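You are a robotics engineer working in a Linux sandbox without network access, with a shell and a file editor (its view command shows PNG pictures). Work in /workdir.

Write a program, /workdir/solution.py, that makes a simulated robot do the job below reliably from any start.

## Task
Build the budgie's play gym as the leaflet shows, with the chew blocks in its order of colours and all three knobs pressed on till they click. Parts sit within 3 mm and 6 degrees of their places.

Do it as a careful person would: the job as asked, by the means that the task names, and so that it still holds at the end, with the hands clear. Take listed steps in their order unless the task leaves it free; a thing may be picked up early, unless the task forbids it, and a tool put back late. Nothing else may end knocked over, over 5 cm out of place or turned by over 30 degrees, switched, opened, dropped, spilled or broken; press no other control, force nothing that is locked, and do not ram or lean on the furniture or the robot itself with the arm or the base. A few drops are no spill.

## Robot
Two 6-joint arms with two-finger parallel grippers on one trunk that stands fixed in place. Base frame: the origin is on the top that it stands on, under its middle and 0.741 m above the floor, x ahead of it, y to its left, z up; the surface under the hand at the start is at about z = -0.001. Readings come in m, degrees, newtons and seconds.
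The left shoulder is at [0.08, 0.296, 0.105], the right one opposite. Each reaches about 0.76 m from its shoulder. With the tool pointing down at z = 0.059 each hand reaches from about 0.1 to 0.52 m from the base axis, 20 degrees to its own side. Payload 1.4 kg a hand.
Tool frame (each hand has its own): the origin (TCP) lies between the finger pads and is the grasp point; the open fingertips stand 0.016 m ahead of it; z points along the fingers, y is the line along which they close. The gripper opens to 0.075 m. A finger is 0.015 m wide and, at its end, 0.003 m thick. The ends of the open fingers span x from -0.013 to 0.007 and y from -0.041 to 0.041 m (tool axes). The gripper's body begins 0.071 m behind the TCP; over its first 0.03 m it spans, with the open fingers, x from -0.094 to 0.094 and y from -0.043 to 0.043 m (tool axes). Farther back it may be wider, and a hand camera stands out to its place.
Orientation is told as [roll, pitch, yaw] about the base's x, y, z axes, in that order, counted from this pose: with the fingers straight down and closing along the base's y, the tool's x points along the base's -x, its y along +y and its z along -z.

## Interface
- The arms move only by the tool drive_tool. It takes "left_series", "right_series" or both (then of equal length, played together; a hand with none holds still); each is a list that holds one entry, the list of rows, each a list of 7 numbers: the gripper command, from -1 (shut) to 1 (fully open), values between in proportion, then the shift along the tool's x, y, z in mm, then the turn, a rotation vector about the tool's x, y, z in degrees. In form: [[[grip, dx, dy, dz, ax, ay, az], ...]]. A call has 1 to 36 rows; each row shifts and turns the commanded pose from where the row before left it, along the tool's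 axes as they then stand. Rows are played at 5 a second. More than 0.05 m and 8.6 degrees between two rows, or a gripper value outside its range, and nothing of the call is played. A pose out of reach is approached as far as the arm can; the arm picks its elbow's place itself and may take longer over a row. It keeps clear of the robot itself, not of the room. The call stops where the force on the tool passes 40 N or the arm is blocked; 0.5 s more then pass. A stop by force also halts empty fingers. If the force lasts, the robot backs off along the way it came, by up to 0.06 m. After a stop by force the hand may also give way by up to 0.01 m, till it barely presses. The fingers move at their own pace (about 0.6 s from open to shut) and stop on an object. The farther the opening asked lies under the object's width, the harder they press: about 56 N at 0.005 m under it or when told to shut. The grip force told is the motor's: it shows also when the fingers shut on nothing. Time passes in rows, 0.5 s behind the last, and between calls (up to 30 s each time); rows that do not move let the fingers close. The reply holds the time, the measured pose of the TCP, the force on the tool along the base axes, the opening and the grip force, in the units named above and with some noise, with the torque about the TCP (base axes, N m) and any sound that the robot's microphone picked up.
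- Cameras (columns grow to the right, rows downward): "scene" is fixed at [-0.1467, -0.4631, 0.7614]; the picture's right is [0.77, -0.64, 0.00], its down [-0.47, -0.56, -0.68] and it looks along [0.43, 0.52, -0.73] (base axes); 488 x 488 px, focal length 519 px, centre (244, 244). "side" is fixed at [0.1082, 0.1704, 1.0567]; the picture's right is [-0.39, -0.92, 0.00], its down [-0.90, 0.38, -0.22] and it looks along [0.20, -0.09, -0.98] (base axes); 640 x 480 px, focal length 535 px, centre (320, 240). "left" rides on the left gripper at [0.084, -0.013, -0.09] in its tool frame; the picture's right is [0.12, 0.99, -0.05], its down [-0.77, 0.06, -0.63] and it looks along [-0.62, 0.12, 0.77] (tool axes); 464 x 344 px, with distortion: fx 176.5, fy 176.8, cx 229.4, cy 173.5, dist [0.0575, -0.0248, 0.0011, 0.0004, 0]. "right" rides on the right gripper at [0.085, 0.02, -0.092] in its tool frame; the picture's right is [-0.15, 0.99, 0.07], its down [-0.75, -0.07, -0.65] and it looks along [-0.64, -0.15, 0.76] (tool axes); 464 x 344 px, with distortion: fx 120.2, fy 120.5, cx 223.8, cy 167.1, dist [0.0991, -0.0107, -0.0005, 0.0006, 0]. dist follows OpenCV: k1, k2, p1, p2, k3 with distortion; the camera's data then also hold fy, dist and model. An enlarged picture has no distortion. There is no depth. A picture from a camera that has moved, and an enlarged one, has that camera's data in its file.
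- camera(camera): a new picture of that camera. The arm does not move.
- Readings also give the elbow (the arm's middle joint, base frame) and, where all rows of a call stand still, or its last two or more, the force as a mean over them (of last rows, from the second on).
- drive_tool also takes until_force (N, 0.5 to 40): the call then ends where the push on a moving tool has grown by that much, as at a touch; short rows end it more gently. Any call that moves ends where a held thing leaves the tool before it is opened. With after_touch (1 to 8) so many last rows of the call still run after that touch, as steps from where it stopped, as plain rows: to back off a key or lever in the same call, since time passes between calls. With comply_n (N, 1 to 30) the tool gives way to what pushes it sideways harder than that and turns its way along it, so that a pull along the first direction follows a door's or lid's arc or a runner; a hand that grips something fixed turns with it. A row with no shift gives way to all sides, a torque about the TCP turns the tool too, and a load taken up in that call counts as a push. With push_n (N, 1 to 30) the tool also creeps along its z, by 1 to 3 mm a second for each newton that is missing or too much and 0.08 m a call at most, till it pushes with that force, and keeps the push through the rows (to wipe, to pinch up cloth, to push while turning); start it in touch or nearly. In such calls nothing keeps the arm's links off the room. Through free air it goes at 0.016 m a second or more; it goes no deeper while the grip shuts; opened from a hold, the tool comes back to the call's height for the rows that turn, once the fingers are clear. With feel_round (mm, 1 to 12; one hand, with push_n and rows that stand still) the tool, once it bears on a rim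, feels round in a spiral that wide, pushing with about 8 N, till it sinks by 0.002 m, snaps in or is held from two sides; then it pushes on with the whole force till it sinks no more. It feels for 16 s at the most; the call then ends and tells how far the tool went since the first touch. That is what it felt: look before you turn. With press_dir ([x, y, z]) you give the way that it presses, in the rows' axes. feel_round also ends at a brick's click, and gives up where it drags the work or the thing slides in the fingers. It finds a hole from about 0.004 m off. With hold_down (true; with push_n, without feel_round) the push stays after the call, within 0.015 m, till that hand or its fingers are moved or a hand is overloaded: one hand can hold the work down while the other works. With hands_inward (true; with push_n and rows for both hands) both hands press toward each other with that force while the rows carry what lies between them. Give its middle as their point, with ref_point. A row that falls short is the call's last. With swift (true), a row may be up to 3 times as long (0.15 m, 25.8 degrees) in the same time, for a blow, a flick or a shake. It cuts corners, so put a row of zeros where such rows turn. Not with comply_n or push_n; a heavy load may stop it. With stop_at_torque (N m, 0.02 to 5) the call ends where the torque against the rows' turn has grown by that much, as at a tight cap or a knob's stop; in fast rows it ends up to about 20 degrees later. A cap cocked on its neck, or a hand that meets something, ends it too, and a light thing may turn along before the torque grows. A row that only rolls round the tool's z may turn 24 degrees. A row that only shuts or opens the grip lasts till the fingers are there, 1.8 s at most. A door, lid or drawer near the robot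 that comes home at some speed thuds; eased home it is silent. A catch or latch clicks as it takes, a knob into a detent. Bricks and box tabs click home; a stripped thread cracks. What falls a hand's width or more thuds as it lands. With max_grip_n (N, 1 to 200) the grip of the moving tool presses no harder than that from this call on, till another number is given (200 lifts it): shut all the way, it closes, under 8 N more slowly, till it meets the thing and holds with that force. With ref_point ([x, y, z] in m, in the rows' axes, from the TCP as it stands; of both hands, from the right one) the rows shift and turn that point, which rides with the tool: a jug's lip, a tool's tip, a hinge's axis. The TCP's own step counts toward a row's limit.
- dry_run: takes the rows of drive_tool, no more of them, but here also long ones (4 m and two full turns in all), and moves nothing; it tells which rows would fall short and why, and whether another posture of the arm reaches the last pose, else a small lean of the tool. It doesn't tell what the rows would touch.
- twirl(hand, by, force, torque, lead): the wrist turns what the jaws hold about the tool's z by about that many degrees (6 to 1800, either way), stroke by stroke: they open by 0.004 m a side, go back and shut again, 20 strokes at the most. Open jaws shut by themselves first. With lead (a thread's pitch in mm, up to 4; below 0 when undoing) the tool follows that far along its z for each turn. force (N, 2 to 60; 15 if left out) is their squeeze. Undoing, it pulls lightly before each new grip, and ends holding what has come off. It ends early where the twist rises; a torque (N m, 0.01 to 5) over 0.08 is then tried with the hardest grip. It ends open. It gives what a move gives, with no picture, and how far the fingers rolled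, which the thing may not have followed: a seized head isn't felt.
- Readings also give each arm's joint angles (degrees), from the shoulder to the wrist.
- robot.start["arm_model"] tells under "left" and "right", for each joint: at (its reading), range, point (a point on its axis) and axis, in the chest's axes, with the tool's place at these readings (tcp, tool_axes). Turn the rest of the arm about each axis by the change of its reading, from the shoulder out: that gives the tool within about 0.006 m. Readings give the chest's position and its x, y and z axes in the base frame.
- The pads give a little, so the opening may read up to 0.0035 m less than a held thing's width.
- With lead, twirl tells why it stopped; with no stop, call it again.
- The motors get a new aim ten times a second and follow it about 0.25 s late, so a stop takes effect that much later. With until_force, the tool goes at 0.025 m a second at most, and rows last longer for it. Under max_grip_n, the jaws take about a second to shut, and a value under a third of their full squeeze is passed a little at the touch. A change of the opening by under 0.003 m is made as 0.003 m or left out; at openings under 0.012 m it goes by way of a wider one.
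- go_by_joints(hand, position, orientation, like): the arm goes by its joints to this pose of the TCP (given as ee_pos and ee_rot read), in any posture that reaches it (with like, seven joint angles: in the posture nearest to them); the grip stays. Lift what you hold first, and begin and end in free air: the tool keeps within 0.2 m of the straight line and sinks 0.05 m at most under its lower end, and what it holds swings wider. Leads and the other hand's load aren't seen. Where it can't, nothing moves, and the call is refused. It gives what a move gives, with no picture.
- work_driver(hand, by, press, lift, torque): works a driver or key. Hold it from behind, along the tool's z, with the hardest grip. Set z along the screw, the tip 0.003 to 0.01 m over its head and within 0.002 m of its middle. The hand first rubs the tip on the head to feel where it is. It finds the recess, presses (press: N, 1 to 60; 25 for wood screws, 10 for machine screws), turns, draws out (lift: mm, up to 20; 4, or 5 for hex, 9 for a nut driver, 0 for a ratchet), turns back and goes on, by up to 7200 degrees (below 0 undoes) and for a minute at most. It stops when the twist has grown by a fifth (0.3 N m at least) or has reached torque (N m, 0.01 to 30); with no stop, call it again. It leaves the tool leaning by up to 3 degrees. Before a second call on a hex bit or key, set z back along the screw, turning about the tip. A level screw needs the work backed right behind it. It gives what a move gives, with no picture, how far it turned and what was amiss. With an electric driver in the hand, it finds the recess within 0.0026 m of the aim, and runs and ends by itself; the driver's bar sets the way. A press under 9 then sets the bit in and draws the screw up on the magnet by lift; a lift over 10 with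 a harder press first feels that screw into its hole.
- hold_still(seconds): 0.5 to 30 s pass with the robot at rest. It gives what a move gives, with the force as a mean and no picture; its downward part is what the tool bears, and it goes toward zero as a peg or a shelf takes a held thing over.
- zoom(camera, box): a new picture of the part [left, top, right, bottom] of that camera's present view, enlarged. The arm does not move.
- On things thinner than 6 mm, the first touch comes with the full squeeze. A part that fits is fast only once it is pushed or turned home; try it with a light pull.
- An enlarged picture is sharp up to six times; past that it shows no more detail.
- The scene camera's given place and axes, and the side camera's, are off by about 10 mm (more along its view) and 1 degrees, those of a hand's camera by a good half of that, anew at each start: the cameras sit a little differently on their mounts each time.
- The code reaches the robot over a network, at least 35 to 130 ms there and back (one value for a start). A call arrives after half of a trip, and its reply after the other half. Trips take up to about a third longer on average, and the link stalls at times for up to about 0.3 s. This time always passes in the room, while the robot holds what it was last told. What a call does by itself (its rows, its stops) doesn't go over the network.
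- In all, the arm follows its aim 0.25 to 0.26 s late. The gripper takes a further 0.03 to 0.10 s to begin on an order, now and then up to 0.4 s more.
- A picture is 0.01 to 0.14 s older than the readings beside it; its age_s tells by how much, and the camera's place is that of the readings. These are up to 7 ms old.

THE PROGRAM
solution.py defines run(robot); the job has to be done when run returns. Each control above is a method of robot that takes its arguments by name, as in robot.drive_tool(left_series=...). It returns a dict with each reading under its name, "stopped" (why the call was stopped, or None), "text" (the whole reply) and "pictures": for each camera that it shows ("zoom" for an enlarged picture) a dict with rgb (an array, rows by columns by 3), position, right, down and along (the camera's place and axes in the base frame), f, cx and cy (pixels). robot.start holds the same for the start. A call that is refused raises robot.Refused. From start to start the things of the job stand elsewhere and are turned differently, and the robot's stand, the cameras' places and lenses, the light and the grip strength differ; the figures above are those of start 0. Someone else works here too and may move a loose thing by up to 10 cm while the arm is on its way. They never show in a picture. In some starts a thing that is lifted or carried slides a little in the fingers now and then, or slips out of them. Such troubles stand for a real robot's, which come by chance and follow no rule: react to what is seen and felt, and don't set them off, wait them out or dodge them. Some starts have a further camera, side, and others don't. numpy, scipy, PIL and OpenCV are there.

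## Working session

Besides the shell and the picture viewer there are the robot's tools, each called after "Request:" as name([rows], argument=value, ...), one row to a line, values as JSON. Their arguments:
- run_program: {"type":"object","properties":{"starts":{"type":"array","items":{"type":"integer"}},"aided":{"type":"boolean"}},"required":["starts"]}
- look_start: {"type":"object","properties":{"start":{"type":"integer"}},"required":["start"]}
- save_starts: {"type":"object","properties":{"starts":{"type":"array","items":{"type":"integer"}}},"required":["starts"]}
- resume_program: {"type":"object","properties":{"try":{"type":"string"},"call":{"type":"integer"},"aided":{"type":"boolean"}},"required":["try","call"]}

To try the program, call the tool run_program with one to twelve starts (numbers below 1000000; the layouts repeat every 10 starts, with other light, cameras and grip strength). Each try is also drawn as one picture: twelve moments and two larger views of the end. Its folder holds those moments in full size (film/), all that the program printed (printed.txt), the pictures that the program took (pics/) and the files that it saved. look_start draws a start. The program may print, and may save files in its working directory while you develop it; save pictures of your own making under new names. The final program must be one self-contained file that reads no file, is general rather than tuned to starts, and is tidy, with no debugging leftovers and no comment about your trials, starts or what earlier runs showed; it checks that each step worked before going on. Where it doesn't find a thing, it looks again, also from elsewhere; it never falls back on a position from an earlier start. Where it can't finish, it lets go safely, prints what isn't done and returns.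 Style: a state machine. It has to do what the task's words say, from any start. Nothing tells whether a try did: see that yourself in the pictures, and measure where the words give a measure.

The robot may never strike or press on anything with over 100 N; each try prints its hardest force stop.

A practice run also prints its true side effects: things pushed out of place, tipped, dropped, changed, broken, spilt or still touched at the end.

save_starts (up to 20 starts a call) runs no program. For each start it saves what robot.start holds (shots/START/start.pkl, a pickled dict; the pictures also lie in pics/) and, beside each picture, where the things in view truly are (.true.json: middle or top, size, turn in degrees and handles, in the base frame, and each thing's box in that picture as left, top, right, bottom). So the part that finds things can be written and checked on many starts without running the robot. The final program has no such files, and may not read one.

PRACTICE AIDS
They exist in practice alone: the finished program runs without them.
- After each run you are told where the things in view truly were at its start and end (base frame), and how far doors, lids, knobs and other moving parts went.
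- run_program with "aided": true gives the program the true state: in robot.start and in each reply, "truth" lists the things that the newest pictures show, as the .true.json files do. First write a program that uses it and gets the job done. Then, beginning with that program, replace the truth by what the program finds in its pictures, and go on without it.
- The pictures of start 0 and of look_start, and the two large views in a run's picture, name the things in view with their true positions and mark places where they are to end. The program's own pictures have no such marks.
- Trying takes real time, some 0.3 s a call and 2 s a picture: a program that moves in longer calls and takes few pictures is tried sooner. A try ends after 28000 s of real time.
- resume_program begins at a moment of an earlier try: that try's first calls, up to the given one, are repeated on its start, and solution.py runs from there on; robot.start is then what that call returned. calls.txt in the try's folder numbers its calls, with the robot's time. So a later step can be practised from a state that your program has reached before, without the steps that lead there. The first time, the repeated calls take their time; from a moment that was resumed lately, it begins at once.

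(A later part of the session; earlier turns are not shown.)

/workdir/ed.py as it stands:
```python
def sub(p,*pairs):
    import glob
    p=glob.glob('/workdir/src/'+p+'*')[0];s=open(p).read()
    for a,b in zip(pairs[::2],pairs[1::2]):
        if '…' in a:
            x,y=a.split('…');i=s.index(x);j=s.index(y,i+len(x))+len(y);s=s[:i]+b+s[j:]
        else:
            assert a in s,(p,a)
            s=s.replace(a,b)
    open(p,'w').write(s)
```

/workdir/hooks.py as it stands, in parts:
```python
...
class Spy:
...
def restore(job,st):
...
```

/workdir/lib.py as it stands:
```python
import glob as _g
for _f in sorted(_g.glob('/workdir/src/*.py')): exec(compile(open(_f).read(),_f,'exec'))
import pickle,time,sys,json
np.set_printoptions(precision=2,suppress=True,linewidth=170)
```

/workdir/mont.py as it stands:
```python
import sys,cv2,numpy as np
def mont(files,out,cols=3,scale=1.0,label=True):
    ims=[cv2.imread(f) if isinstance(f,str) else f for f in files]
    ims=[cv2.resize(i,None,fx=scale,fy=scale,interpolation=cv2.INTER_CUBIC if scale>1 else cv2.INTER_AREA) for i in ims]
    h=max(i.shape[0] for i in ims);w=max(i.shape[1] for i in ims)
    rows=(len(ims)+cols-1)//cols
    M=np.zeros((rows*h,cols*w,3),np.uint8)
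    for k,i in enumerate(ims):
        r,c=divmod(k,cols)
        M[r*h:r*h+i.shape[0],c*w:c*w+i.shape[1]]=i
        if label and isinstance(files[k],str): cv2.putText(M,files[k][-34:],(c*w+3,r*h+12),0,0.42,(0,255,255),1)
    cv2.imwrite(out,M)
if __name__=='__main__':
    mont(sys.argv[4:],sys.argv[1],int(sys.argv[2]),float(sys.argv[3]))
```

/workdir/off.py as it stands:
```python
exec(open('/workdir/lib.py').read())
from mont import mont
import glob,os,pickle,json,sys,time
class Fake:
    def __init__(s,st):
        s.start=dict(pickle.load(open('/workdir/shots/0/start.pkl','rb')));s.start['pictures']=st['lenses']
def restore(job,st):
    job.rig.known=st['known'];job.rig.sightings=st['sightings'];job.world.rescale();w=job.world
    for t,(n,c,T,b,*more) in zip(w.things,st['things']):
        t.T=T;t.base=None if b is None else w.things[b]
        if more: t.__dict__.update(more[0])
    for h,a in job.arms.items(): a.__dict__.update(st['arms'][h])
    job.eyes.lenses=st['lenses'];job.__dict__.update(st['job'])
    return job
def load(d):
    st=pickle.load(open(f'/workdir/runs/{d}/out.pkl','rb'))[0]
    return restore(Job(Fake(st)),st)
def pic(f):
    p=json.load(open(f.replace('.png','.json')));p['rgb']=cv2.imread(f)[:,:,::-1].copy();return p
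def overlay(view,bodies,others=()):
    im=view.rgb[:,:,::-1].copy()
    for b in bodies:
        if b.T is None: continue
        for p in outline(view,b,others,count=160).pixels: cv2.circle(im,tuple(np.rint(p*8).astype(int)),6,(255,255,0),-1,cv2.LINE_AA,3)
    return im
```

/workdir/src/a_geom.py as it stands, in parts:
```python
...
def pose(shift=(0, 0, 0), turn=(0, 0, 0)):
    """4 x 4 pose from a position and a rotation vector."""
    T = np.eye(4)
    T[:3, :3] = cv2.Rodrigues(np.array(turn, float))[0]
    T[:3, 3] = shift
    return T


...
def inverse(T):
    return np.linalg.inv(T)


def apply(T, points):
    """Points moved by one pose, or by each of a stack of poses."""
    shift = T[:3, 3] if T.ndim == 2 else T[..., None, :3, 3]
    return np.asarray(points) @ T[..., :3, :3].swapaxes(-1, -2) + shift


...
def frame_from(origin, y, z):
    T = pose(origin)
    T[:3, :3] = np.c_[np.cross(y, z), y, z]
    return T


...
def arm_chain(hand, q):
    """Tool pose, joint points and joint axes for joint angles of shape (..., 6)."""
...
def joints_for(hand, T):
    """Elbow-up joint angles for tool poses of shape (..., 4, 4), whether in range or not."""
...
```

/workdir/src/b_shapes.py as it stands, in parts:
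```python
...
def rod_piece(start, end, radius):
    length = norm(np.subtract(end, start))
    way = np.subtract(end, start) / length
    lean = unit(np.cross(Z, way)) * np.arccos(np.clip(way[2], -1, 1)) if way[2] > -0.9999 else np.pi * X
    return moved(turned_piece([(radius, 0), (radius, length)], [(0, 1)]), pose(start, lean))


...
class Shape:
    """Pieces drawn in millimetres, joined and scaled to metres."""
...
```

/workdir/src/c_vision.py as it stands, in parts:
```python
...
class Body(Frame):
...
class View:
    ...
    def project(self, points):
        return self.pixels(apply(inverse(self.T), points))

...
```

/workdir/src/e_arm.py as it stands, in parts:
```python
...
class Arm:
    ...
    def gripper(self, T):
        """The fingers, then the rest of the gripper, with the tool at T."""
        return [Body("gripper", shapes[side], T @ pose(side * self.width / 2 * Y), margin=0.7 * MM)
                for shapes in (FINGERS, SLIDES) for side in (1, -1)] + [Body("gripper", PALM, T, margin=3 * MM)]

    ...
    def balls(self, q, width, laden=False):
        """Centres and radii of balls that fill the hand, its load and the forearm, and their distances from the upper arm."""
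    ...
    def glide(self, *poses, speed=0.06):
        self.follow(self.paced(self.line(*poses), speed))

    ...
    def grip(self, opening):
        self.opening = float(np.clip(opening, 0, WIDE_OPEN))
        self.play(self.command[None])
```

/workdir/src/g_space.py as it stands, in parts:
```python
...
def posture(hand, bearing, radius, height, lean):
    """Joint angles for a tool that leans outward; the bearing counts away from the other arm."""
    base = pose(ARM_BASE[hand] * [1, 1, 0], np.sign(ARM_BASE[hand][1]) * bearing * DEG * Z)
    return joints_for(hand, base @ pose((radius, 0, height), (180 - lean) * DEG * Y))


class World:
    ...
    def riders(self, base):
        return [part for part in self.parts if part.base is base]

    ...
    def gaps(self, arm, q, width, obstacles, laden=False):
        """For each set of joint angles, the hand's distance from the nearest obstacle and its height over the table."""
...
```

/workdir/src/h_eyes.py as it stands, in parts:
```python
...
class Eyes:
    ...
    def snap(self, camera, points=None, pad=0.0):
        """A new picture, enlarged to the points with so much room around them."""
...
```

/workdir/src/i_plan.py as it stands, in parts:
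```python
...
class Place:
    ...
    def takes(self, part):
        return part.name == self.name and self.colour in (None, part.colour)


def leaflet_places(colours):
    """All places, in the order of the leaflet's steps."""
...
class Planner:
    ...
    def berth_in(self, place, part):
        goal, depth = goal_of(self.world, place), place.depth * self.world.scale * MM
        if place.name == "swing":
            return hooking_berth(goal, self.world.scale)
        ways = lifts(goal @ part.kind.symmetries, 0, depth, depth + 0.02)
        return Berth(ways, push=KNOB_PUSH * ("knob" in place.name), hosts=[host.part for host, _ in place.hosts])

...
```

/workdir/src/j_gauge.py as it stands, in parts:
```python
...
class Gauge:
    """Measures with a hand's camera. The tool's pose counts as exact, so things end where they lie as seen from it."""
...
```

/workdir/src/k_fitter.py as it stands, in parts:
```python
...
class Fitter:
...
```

Request:
run_program(starts=[133,130], aided=true)

```text
start 133: the program ran to its end; ended at 202 s after 123 calls; force stops 0; side effects: none; picture: runs/018_start133/film.png
truly, at the start (base frame, m): play gym board middle [0.349, 0.093, 0.007], turned -106.0 degrees; swing post middle [0.55, 0.273, 0.099], turned -58.0 degrees; swing post middle [0.567, 0.334, 0.099], turned 131.0 degrees; top beam middle [0.329, 0.441, -0.003], turned 154.0 degrees; yellow swing middle [0.379, -0.319, 0.001], turned -123.0 degrees; ladder side middle [0.511, 0.35, 0.048], turned 75.0 degrees; ladder side middle [0.46, 0.364, 0.048], turned 75.0 degrees; ladder rung middle [0.161, 0.037, -0.002], turned -90.0 degrees; ladder rung middle [0.293, -0.122, -0.002], turned -106.0 degrees; ladder rung middle [0.287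, -0.186, -0.002], turned -93.0 degrees; chew post middle [0.584, 0.396, 0.059], turned 7.0 degrees; blue chew block middle [0.181, 0.112, 0.0], turned 104.0 degrees; orange chew block middle [0.24, -0.318, 0.0], turned 58.0 degrees; green chew block middle [0.299, -0.253, 0.0], turned -96.0 degrees; pink chew block middle [0.49, 0.062, 0.0], turned -105.0 degrees; treat cup middle [0.514, 0.152, 0.009], turned 24.0 degrees
truly, at the end (base frame, m): play gym board middle [0.349, 0.093, 0.007], turned -106.0 degrees; swing post middle [0.55, 0.273, 0.099], turned -58.0 degrees; swing post middle [0.567, 0.334, 0.099], turned 131.0 degrees; top beam middle [0.329, 0.441, -0.003], turned 154.0 degrees; yellow swing middle [0.379, -0.319, 0.001], turned -123.0 degrees; ladder side middle [0.511, 0.35, 0.048], turned 75.0 degrees; ladder side middle [0.46, 0.364, 0.048], turned 75.0 degrees; ladder rung middle [0.161, 0.037, -0.002], turned -90.0 degrees; ladder rung middle [0.293, -0.122, -0.002], turned -106.0 degrees; ladder rung middle [0.287, -0.186, -0.002], turned -93.0 degrees; chew post middle [0.584, 0.396, 0.059], turned 7.0 degrees; blue chew block middle [0.181, 0.112, 0.0], turned 104.0 degrees; orange chew block middle [0.24, -0.318, 0.0], turned 58.0 degrees; green chew block middle [0.299, -0.253, 0.0], turned -96.0 degrees; pink chew block middle [0.49, 0.062, 0.0], turned -105.0 degrees; treat cup middle [0.514, 0.152, 0.009], turned 24.0 degrees
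plain [ 0.03  0.01  0.17 -0.01  0.01  0.03] [0.1  0.13 0.2  0.13 0.15 0.14] [0.96 0.63 1.18]
runup [-0.25 -0.45 -0.41 -0.81 -0.51 -0.74] [0.16 0.17 0.21 0.13 0.18 0.1 ] [0.87 0.54 1.52]
dith5 [0.12 0.07 0.27 0.13 0.15 0.06] [0.08 0.13 0.17 0.14 0.09 0.06] [0.6  0.36 1.28]
dith2 [0.16 0.22 0.15 0.09 0.17 0.05] [0.08 0.12 0.16 0.19 0.11 0.13] [0.69 0.41 0.78]

start 130: the program ran to its end; ended at 204 s after 123 calls; force stops 0; side effects: none; picture: runs/018_start130/film.png
truly, at the start (base frame, m): play gym board middle [0.304, 0.16, 0.015], turned -174.0 degrees; swing post middle [0.485, 0.461, 0.103], turned -79.0 degrees; swing post middle [0.47, 0.34, 0.103], turned 99.0 degrees; top beam middle [0.214, 0.35, 0.006], turned 170.0 degrees; yellow swing middle [0.394, -0.272, 0.009], turned -78.0 degrees; ladder side middle [0.422, 0.407, 0.054], turned 83.0 degrees; ladder side middle [0.371, 0.413, 0.054], turned 83.0 degrees; ladder rung middle [0.162, 0.004, 0.006], turned -96.0 degrees; ladder rung middle [0.256, -0.044, 0.006], turned -99.0 degrees; ladder rung middle [0.204, -0.138, 0.006], turned -90.0 degrees; chew post middle [0.477, 0.4, 0.065], turned -113.0 degrees; orange chew block middle [0.447, -0.07, 0.009], turned -83.0 degrees; blue chew block middle [0.345, -0.116, 0.009], turned -23.0 degrees; green chew block middle [0.183, -0.315, 0.009], turned 71.0 degrees; pink chew block middle [0.502, -0.142, 0.009], turned -118.0 degrees; treat cup middle [0.398, -0.167, 0.017], turned -155.0 degrees
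truly, at the end (base frame, m): play gym board middle [0.304, 0.16, 0.015], turned -174.0 degrees; swing post middle [0.485, 0.461, 0.103], turned -79.0 degrees; swing post middle [0.47, 0.34, 0.103], turned 99.0 degrees; top beam middle [0.214, 0.35, 0.006], turned 170.0 degrees; yellow swing middle [0.394, -0.272, 0.009], turned -78.0 degrees; ladder side middle [0.422, 0.407, 0.054], turned 83.0 degrees; ladder side middle [0.371, 0.413, 0.054], turned 83.0 degrees; ladder rung middle [0.162, 0.004, 0.006], turned -96.0 degrees; ladder rung middle [0.256, -0.044, 0.006], turned -99.0 degrees; ladder rung middle [0.204, -0.138, 0.006], turned -90.0 degrees; chew post middle [0.477, 0.4, 0.065], turned -113.0 degrees; orange chew block middle [0.447, -0.07, 0.009], turned -83.0 degrees; blue chew block middle [0.345, -0.116, 0.009], turned -23.0 degrees; green chew block middle [0.183, -0.315, 0.009], turned 71.0 degrees; pink chew block middle [0.502, -0.142, 0.009], turned -118.0 degrees; treat cup middle [0.398, -0.167, 0.017], turned -155.0 degrees
plain [0.02 0.1  0.05 0.01 0.03 0.02] [0.12 0.16 0.15 0.17 0.1  0.16] [0.98 0.67 0.69]
runup [-0.35 -0.44 -0.46 -0.98 -0.77 -0.92] [0.08 0.17 0.2  0.11 0.11 0.11] [1.   0.41 1.34]
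dith5 [0.16 0.09 0.11 0.12 0.13 0.12] [0.04 0.1  0.16 0.12 0.09 0.07] [0.71 0.16 0.72]
dith2 [ 0.15  0.09  0.27 -0.03  0.17  0.05] [0.06 0.14 0.22 0.19 0.08 0.09] [0.69 0.42 1.16]
```

```bash
cd /workdir && cat > t1.py <<'E'
from off import *
np.set_printoptions(precision=2,suppress=True,linewidth=250)
D=pickle.load(open('runs/018_start133/out.pkl','rb'))
t,c,r=np.array(D['creep']).transpose(1,0,2)
im=np.full((900,1200,3),255,np.uint8)
for j in range(6):
    for y,col in((c,(200,0,0)),(r,(0,0,220))):
        P=np.c_[np.arange(len(c))*8+20+600*(j%2),300*(j//2)+270-(y[:,j]-c[0,j])/DEG*110].astype(np.int32)
        cv2.polylines(im,[P],False,col,1)
        for p in P: cv2.circle(im,tuple(p),2,col,-1)
cv2.imwrite('v/a.png',im)
t,c,r=np.array(D['runup']).transpose(1,0,2)
for j in range(3):
    i=np.argsort(t[:,j]);print(t[i,j]/DEG);print(r[i,j]/DEG)
E
python3 t1.py
```

```text
[-10.42 -10.31 -10.29 -10.19 -10.16 -10.15 -10.1  -10.    -9.88  -9.87  -9.79  -9.62]
[-10.7  -10.58 -10.44 -10.3  -10.06 -10.4  -10.41 -10.36  -9.97 -10.37 -10.12 -10.07]
[-3.27 -3.17 -3.03 -2.99 -2.92 -2.86 -2.85 -2.85 -2.83 -2.82 -2.74 -2.68]
[-3.42 -3.31 -3.41 -3.31 -3.41 -3.37 -3.33 -3.36 -3.36 -3.37 -3.37 -3.38]
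[102.   102.09 102.23 102.35 102.36 102.39 102.41 102.48 102.56 102.58 102.6  102.79]
[101.88 101.93 102.13 101.86 102.   102.07 101.96 102.13 101.9  101.95 102.17 101.98]
```

View /workdir/v/a.png

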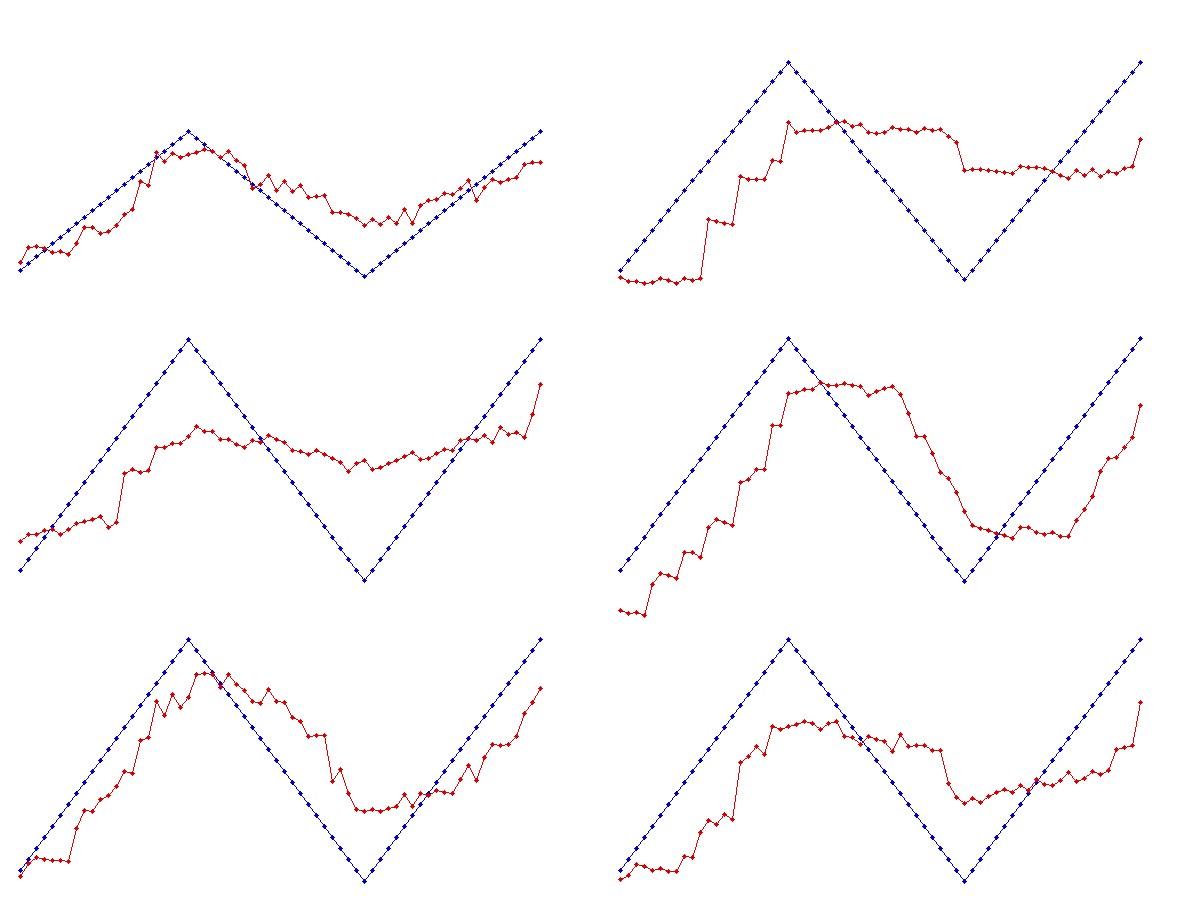

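```bash
cd /workdir && cat > solution.py <<'E'
exec(open('/workdir/lib.py').read());exec(open('/workdir/hooks.py').read())
def run(robot):
    st=pickle.load(open('/workdir/runs/016_start133/out.pkl','rb'))[0]
    spy=Spy(robot);spy.start['pictures']=st['lenses']
    job=restore(Job(spy),st);w=job.world;P=Planner(w);F=Fitter(Gauge(job.eyes),P)
    pl=leaflet_places(job.order)[0]
    plan=min((P.plan(p,P.berth_in(pl,p),0) for p in w.parts if pl.takes(p) and p.base is not w.board),key=lambda p:p.cost)
    arm=plan.arm;arm.grip(.024);T=plan.part.T@inverse(plan.hold)
    def shot(i):
        c,r,_=arm.balls(arm.q[None],arm.width);v=job.eyes.snap('scene',c[0,:-4],0.07);im=v.rgb[:,:,::-1].copy();cv2.imwrite('raw%d.png'%i,im)
        for p,d,rr in zip(v.project(c[0]),apply(inverse(v.T),c[0])[:,2],r): cv2.circle(im,tuple(np.rint(p).astype(int)),int(rr*v.f/d),(0,255,255),1)
        cv2.imwrite('b%d.png'%i,im)
        print(i,[(b.name,round(w.gaps(arm,arm.q[None],arm.width,[b])[0][0]*1e3)) for b in w.riders(w.rack)],[(t['centre'],t['tilt']) for t in robot.camera(camera='scene')['truth'] if t['name']=='swing post'])
    print(arm.mount[:3,3],arm.told_mount[:3,3])
    w.go(arm,joints_for(arm.hand,T@pose(-STANDOFF*Z)));shot(0);arm.glide(T);shot(1)
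E
```

```text
(no output)
```

Request:
resume_program(try="016_start133", call=118, aided=true)

```text
start 133: the program ran to its end; ended at 207 s after 7 calls; force stops 0; side effects: none; picture: runs/019_start133/film.png
truly, at the start (base frame, m): play gym board middle [0.349, 0.093, 0.007], turned -106.0 degrees; swing post middle [0.55, 0.273, 0.099], turned -58.0 degrees; swing post middle [0.567, 0.334, 0.099], turned 131.0 degrees; top beam middle [0.329, 0.441, -0.003], turned 154.0 degrees; yellow swing middle [0.379, -0.319, 0.001], turned -123.0 degrees; ladder side middle [0.511, 0.35, 0.048], turned 75.0 degrees; ladder side middle [0.46, 0.364, 0.048], turned 75.0 degrees; ladder rung middle [0.161, 0.037, -0.002], turned -90.0 degrees; ladder rung middle [0.293, -0.122, -0.002], turned -106.0 degrees; ladder rung middle [0.287, -0.186, -0.002], turned -93.0 degrees; chew post middle [0.584, 0.396, 0.059], turned 7.0 degrees; blue chew block middle [0.181, 0.112, 0.0], turned 104.0 degrees; orange chew block middle [0.24, -0.318, 0.0], turned 58.0 degrees; green chew block middle [0.299, -0.253, 0.0], turned -96.0 degrees; pink chew block middle [0.49, 0.062, 0.0], turned -105.0 degrees; treat cup middle [0.514, 0.152, 0.009], turned 24.0 degrees
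truly, at the end (base frame, m): play gym board middle [0.349, 0.093, 0.007], turned -106.0 degrees; swing post middle [0.55, 0.273, 0.099], turned -58.0 degrees; swing post middle [0.567, 0.334, 0.099], turned 131.0 degrees; top beam middle [0.329, 0.441, -0.003], turned 154.0 degrees; yellow swing middle [0.379, -0.319, 0.001], turned -123.0 degrees; ladder side middle [0.511, 0.35, 0.048], turned 75.0 degrees; ladder side middle [0.46, 0.364, 0.048], turned 75.0 degrees; ladder rung middle [0.161, 0.037, -0.002], turned -90.0 degrees; ladder rung middle [0.293, -0.122, -0.002], turned -106.0 degrees; ladder rung middle [0.287, -0.186, -0.002], turned -93.0 degrees; chew post middle [0.584, 0.396, 0.059], turned 7.0 degrees; blue chew block middle [0.181, 0.112, 0.0], turned 104.0 degrees; orange chew block middle [0.24, -0.318, 0.0], turned 58.0 degrees; green chew block middle [0.299, -0.253, 0.0], turned -96.0 degrees; pink chew block middle [0.49, 0.062, 0.0], turned -105.0 degrees; treat cup middle [0.514, 0.152, 0.009], turned 24.0 degrees
[ 0.09 -0.01 -0.1 ] [ 0.09 -0.01 -0.09]
0 [('ladder side', 24), ('ladder side', 6), ('swing post', 40), ('swing post', 40), ('chew post', 40)] [([0.55, 0.273, 0.099], 0), ([0.567, 0.334, 0.099], 0)]
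1 [('ladder side', 14), ('ladder side', 6), ('swing post', 40), ('swing post', 40), ('chew post', 40)] [([0.55, 0.273, 0.099], 0), ([0.567, 0.334, 0.099], 0)]
```

```bash
cd /workdir && python3 mont.py v/a.png 2 1.0 runs/019_start133/raw1.png runs/019_start133/b1.png runs/017_start133/film/*10* ; ls runs/017_start133/film
```

```text
00_0s.png
01_19s.png
02_36s.png
03_58s.png
04_86s.png
05_105s.png
06_131s.png
07_151s.png
08_183s.png
09_225s.png
10_250s.png
11_280s.png
```

View /workdir/v/a.png

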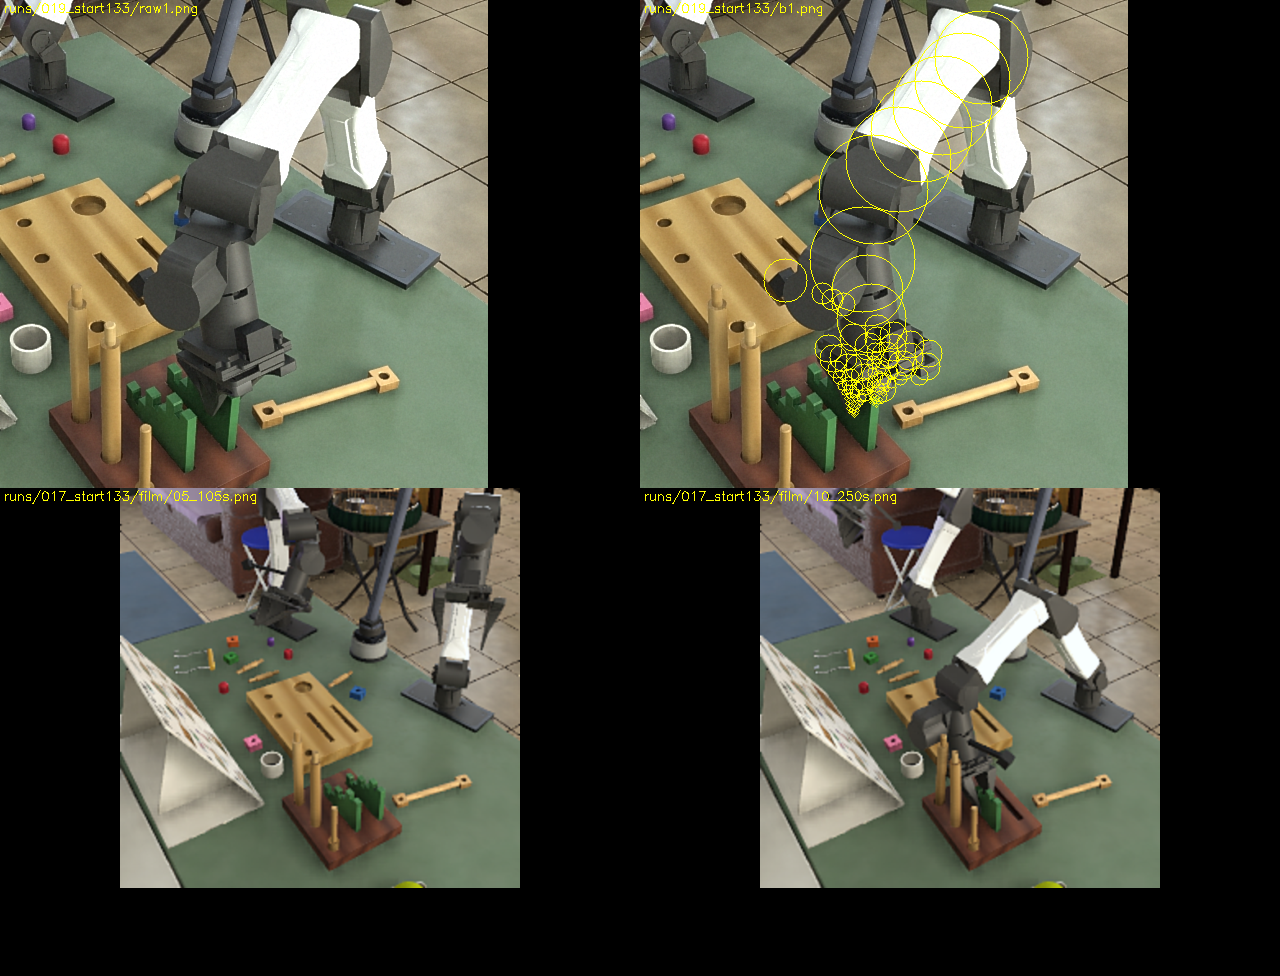

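```bash
cd /workdir && python3 - <<'E'
from ed import sub
sub('e',"        T, points, _ = arm_chain(self.hand, q)\n        own","        T, points, axes = arm_chain(self.hand, q)\n        own",
"        return (np.concatenate([centres, forearm…constant_values=1))",
"""        wrist = points[:, 4:5] - np.array([[0], [0.04], [0.065]]) * axes[:, 4:5]
        return (np.concatenate([centres, forearm, wrist], 1), np.r_[own[:, 3], np.full(6, 0.05), 0.045, 0.038, 0.038],
                np.pad(apart, ((0, 0), (0, 9)), constant_values=1))""",
"""        return self.gripper(T) + limbs + [Body("camera", CAMERA, T @ self.mount)]""",
"""        motor = Body("arm", WRIST_MOTOR, frame_from(points[4], axes[1], -axes[4]), margin=4 * MM)
        return self.gripper(T) + limbs + [motor, Body("camera", CAMERA, T @ self.mount)]""")
sub('b',"ARM_FOOT =","WRIST_MOTOR = Shape([rod_piece((0, 0, 0), (0, 0, 85), 32)])\nARM_FOOT =",
"        rim += [(left, top), (x - 4.85, top), (x - 4.85, floor), (x + 4.85, floor), (x + 4.85, top), (right, top)]",
"        notch = [(4.85, floor), (4.85, top - 0.9), (5.85, top)]\n        rim += [(left, top), *((x - u, z) for u, z in notch[::-1]), *((x + u, z) for u, z in notch), (right, top)]")
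E
cat > solution.py <<'E'
exec(open('/workdir/lib.py').read());exec(open('/workdir/hooks.py').read())
def run(robot):
    st=pickle.load(open('/workdir/runs/016_start133/out.pkl','rb'))[0]
    spy=Spy(robot);spy.start['pictures']=st['lenses']
    job=restore(Job(spy),st);w=job.world;arm=job.arms['left'];out=[]
    for i,(b,lean,roll,g) in enumerate(((-40,20,0,.01),(-40,20,90,.01),(-40,30,-90,.06),(45,30,0,.01),(10,70,0,.03),(-40,70,90,.03))):
        q=posture('left',b,.3,.18,lean);q[5]=roll*DEG;arm.grip(g);w.go(arm,q)
        c,r,_=arm.balls(arm.q[None],arm.width);v=job.eyes.snap('scene',np.vstack([c[0,:-9],c[0,-4:]]),0.05);im=v.rgb[:,:,::-1].copy()
        m=np.zeros(im.shape[:2],np.uint8)
        for p,d,rr in zip(v.project(c[0]),apply(inverse(v.T),c[0])[:,2],r): cv2.circle(m,tuple(np.rint(p).astype(int)),int(rr*v.f/d),1,-1)
        im=cv2.convertScaleAbs(im,alpha=1.6);cv2.drawContours(im,cv2.findContours(m,cv2.RETR_LIST,cv2.CHAIN_APPROX_NONE)[0],-1,(0,0,255),1)
        cv2.imwrite('b%d.png'%i,im)
    print([k for k in arm.reply if 'left' not in k and 'right' not in k],len(arm.reply.get('truth',[])),arm.reply['pictures'].keys())
E
```

```text
(no output)
```

Request:
resume_program(try="016_start133", call=118, aided=true)

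```text
start 133: the program ran to its end; ended at 233 s after 18 calls; force stops 0; side effects: none; picture: runs/020_start133/film.png
truly, at the start (base frame, m): play gym board middle [0.349, 0.093, 0.007], turned -106.0 degrees; swing post middle [0.55, 0.273, 0.099], turned -58.0 degrees; swing post middle [0.567, 0.334, 0.099], turned 131.0 degrees; top beam middle [0.329, 0.441, -0.003], turned 154.0 degrees; yellow swing middle [0.379, -0.319, 0.001], turned -123.0 degrees; ladder side middle [0.511, 0.35, 0.048], turned 75.0 degrees; ladder side middle [0.46, 0.364, 0.048], turned 75.0 degrees; ladder rung middle [0.161, 0.037, -0.002], turned -90.0 degrees; ladder rung middle [0.293, -0.122, -0.002], turned -106.0 degrees; ladder rung middle [0.287, -0.186, -0.002], turned -93.0 degrees; chew post middle [0.584, 0.396, 0.059], turned 7.0 degrees; blue chew block middle [0.181, 0.112, 0.0], turned 104.0 degrees; orange chew block middle [0.24, -0.318, 0.0], turned 58.0 degrees; green chew block middle [0.299, -0.253, 0.0], turned -96.0 degrees; pink chew block middle [0.49, 0.062, 0.0], turned -105.0 degrees; treat cup middle [0.514, 0.152, 0.009], turned 24.0 degrees
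truly, at the end (base frame, m): play gym board middle [0.349, 0.093, 0.007], turned -106.0 degrees; swing post middle [0.55, 0.273, 0.099], turned -58.0 degrees; swing post middle [0.567, 0.334, 0.099], turned 131.0 degrees; top beam middle [0.329, 0.441, -0.003], turned 154.0 degrees; yellow swing middle [0.379, -0.319, 0.001], turned -123.0 degrees; ladder side middle [0.511, 0.35, 0.048], turned 75.0 degrees; ladder side middle [0.46, 0.364, 0.048], turned 75.0 degrees; ladder rung middle [0.161, 0.037, -0.002], turned -90.0 degrees; ladder rung middle [0.293, -0.122, -0.002], turned -106.0 degrees; ladder rung middle [0.287, -0.186, -0.002], turned -93.0 degrees; chew post middle [0.584, 0.396, 0.059], turned 7.0 degrees; blue chew block middle [0.181, 0.112, 0.0], turned 104.0 degrees; orange chew block middle [0.24, -0.318, 0.0], turned 58.0 degrees; green chew block middle [0.299, -0.253, 0.0], turned -96.0 degrees; pink chew block middle [0.49, 0.062, 0.0], turned -105.0 degrees; treat cup middle [0.514, 0.152, 0.009], turned 24.0 degrees
['stopped', 'text', 'clock', 'chest position', 'chest axes', 'truth', 'pictures'] 16 dict_keys([])
```

```bash
cd /workdir && python3 mont.py v/a.png 3 0.9 runs/020_start133/b?.png
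```

```text
(no output)
```

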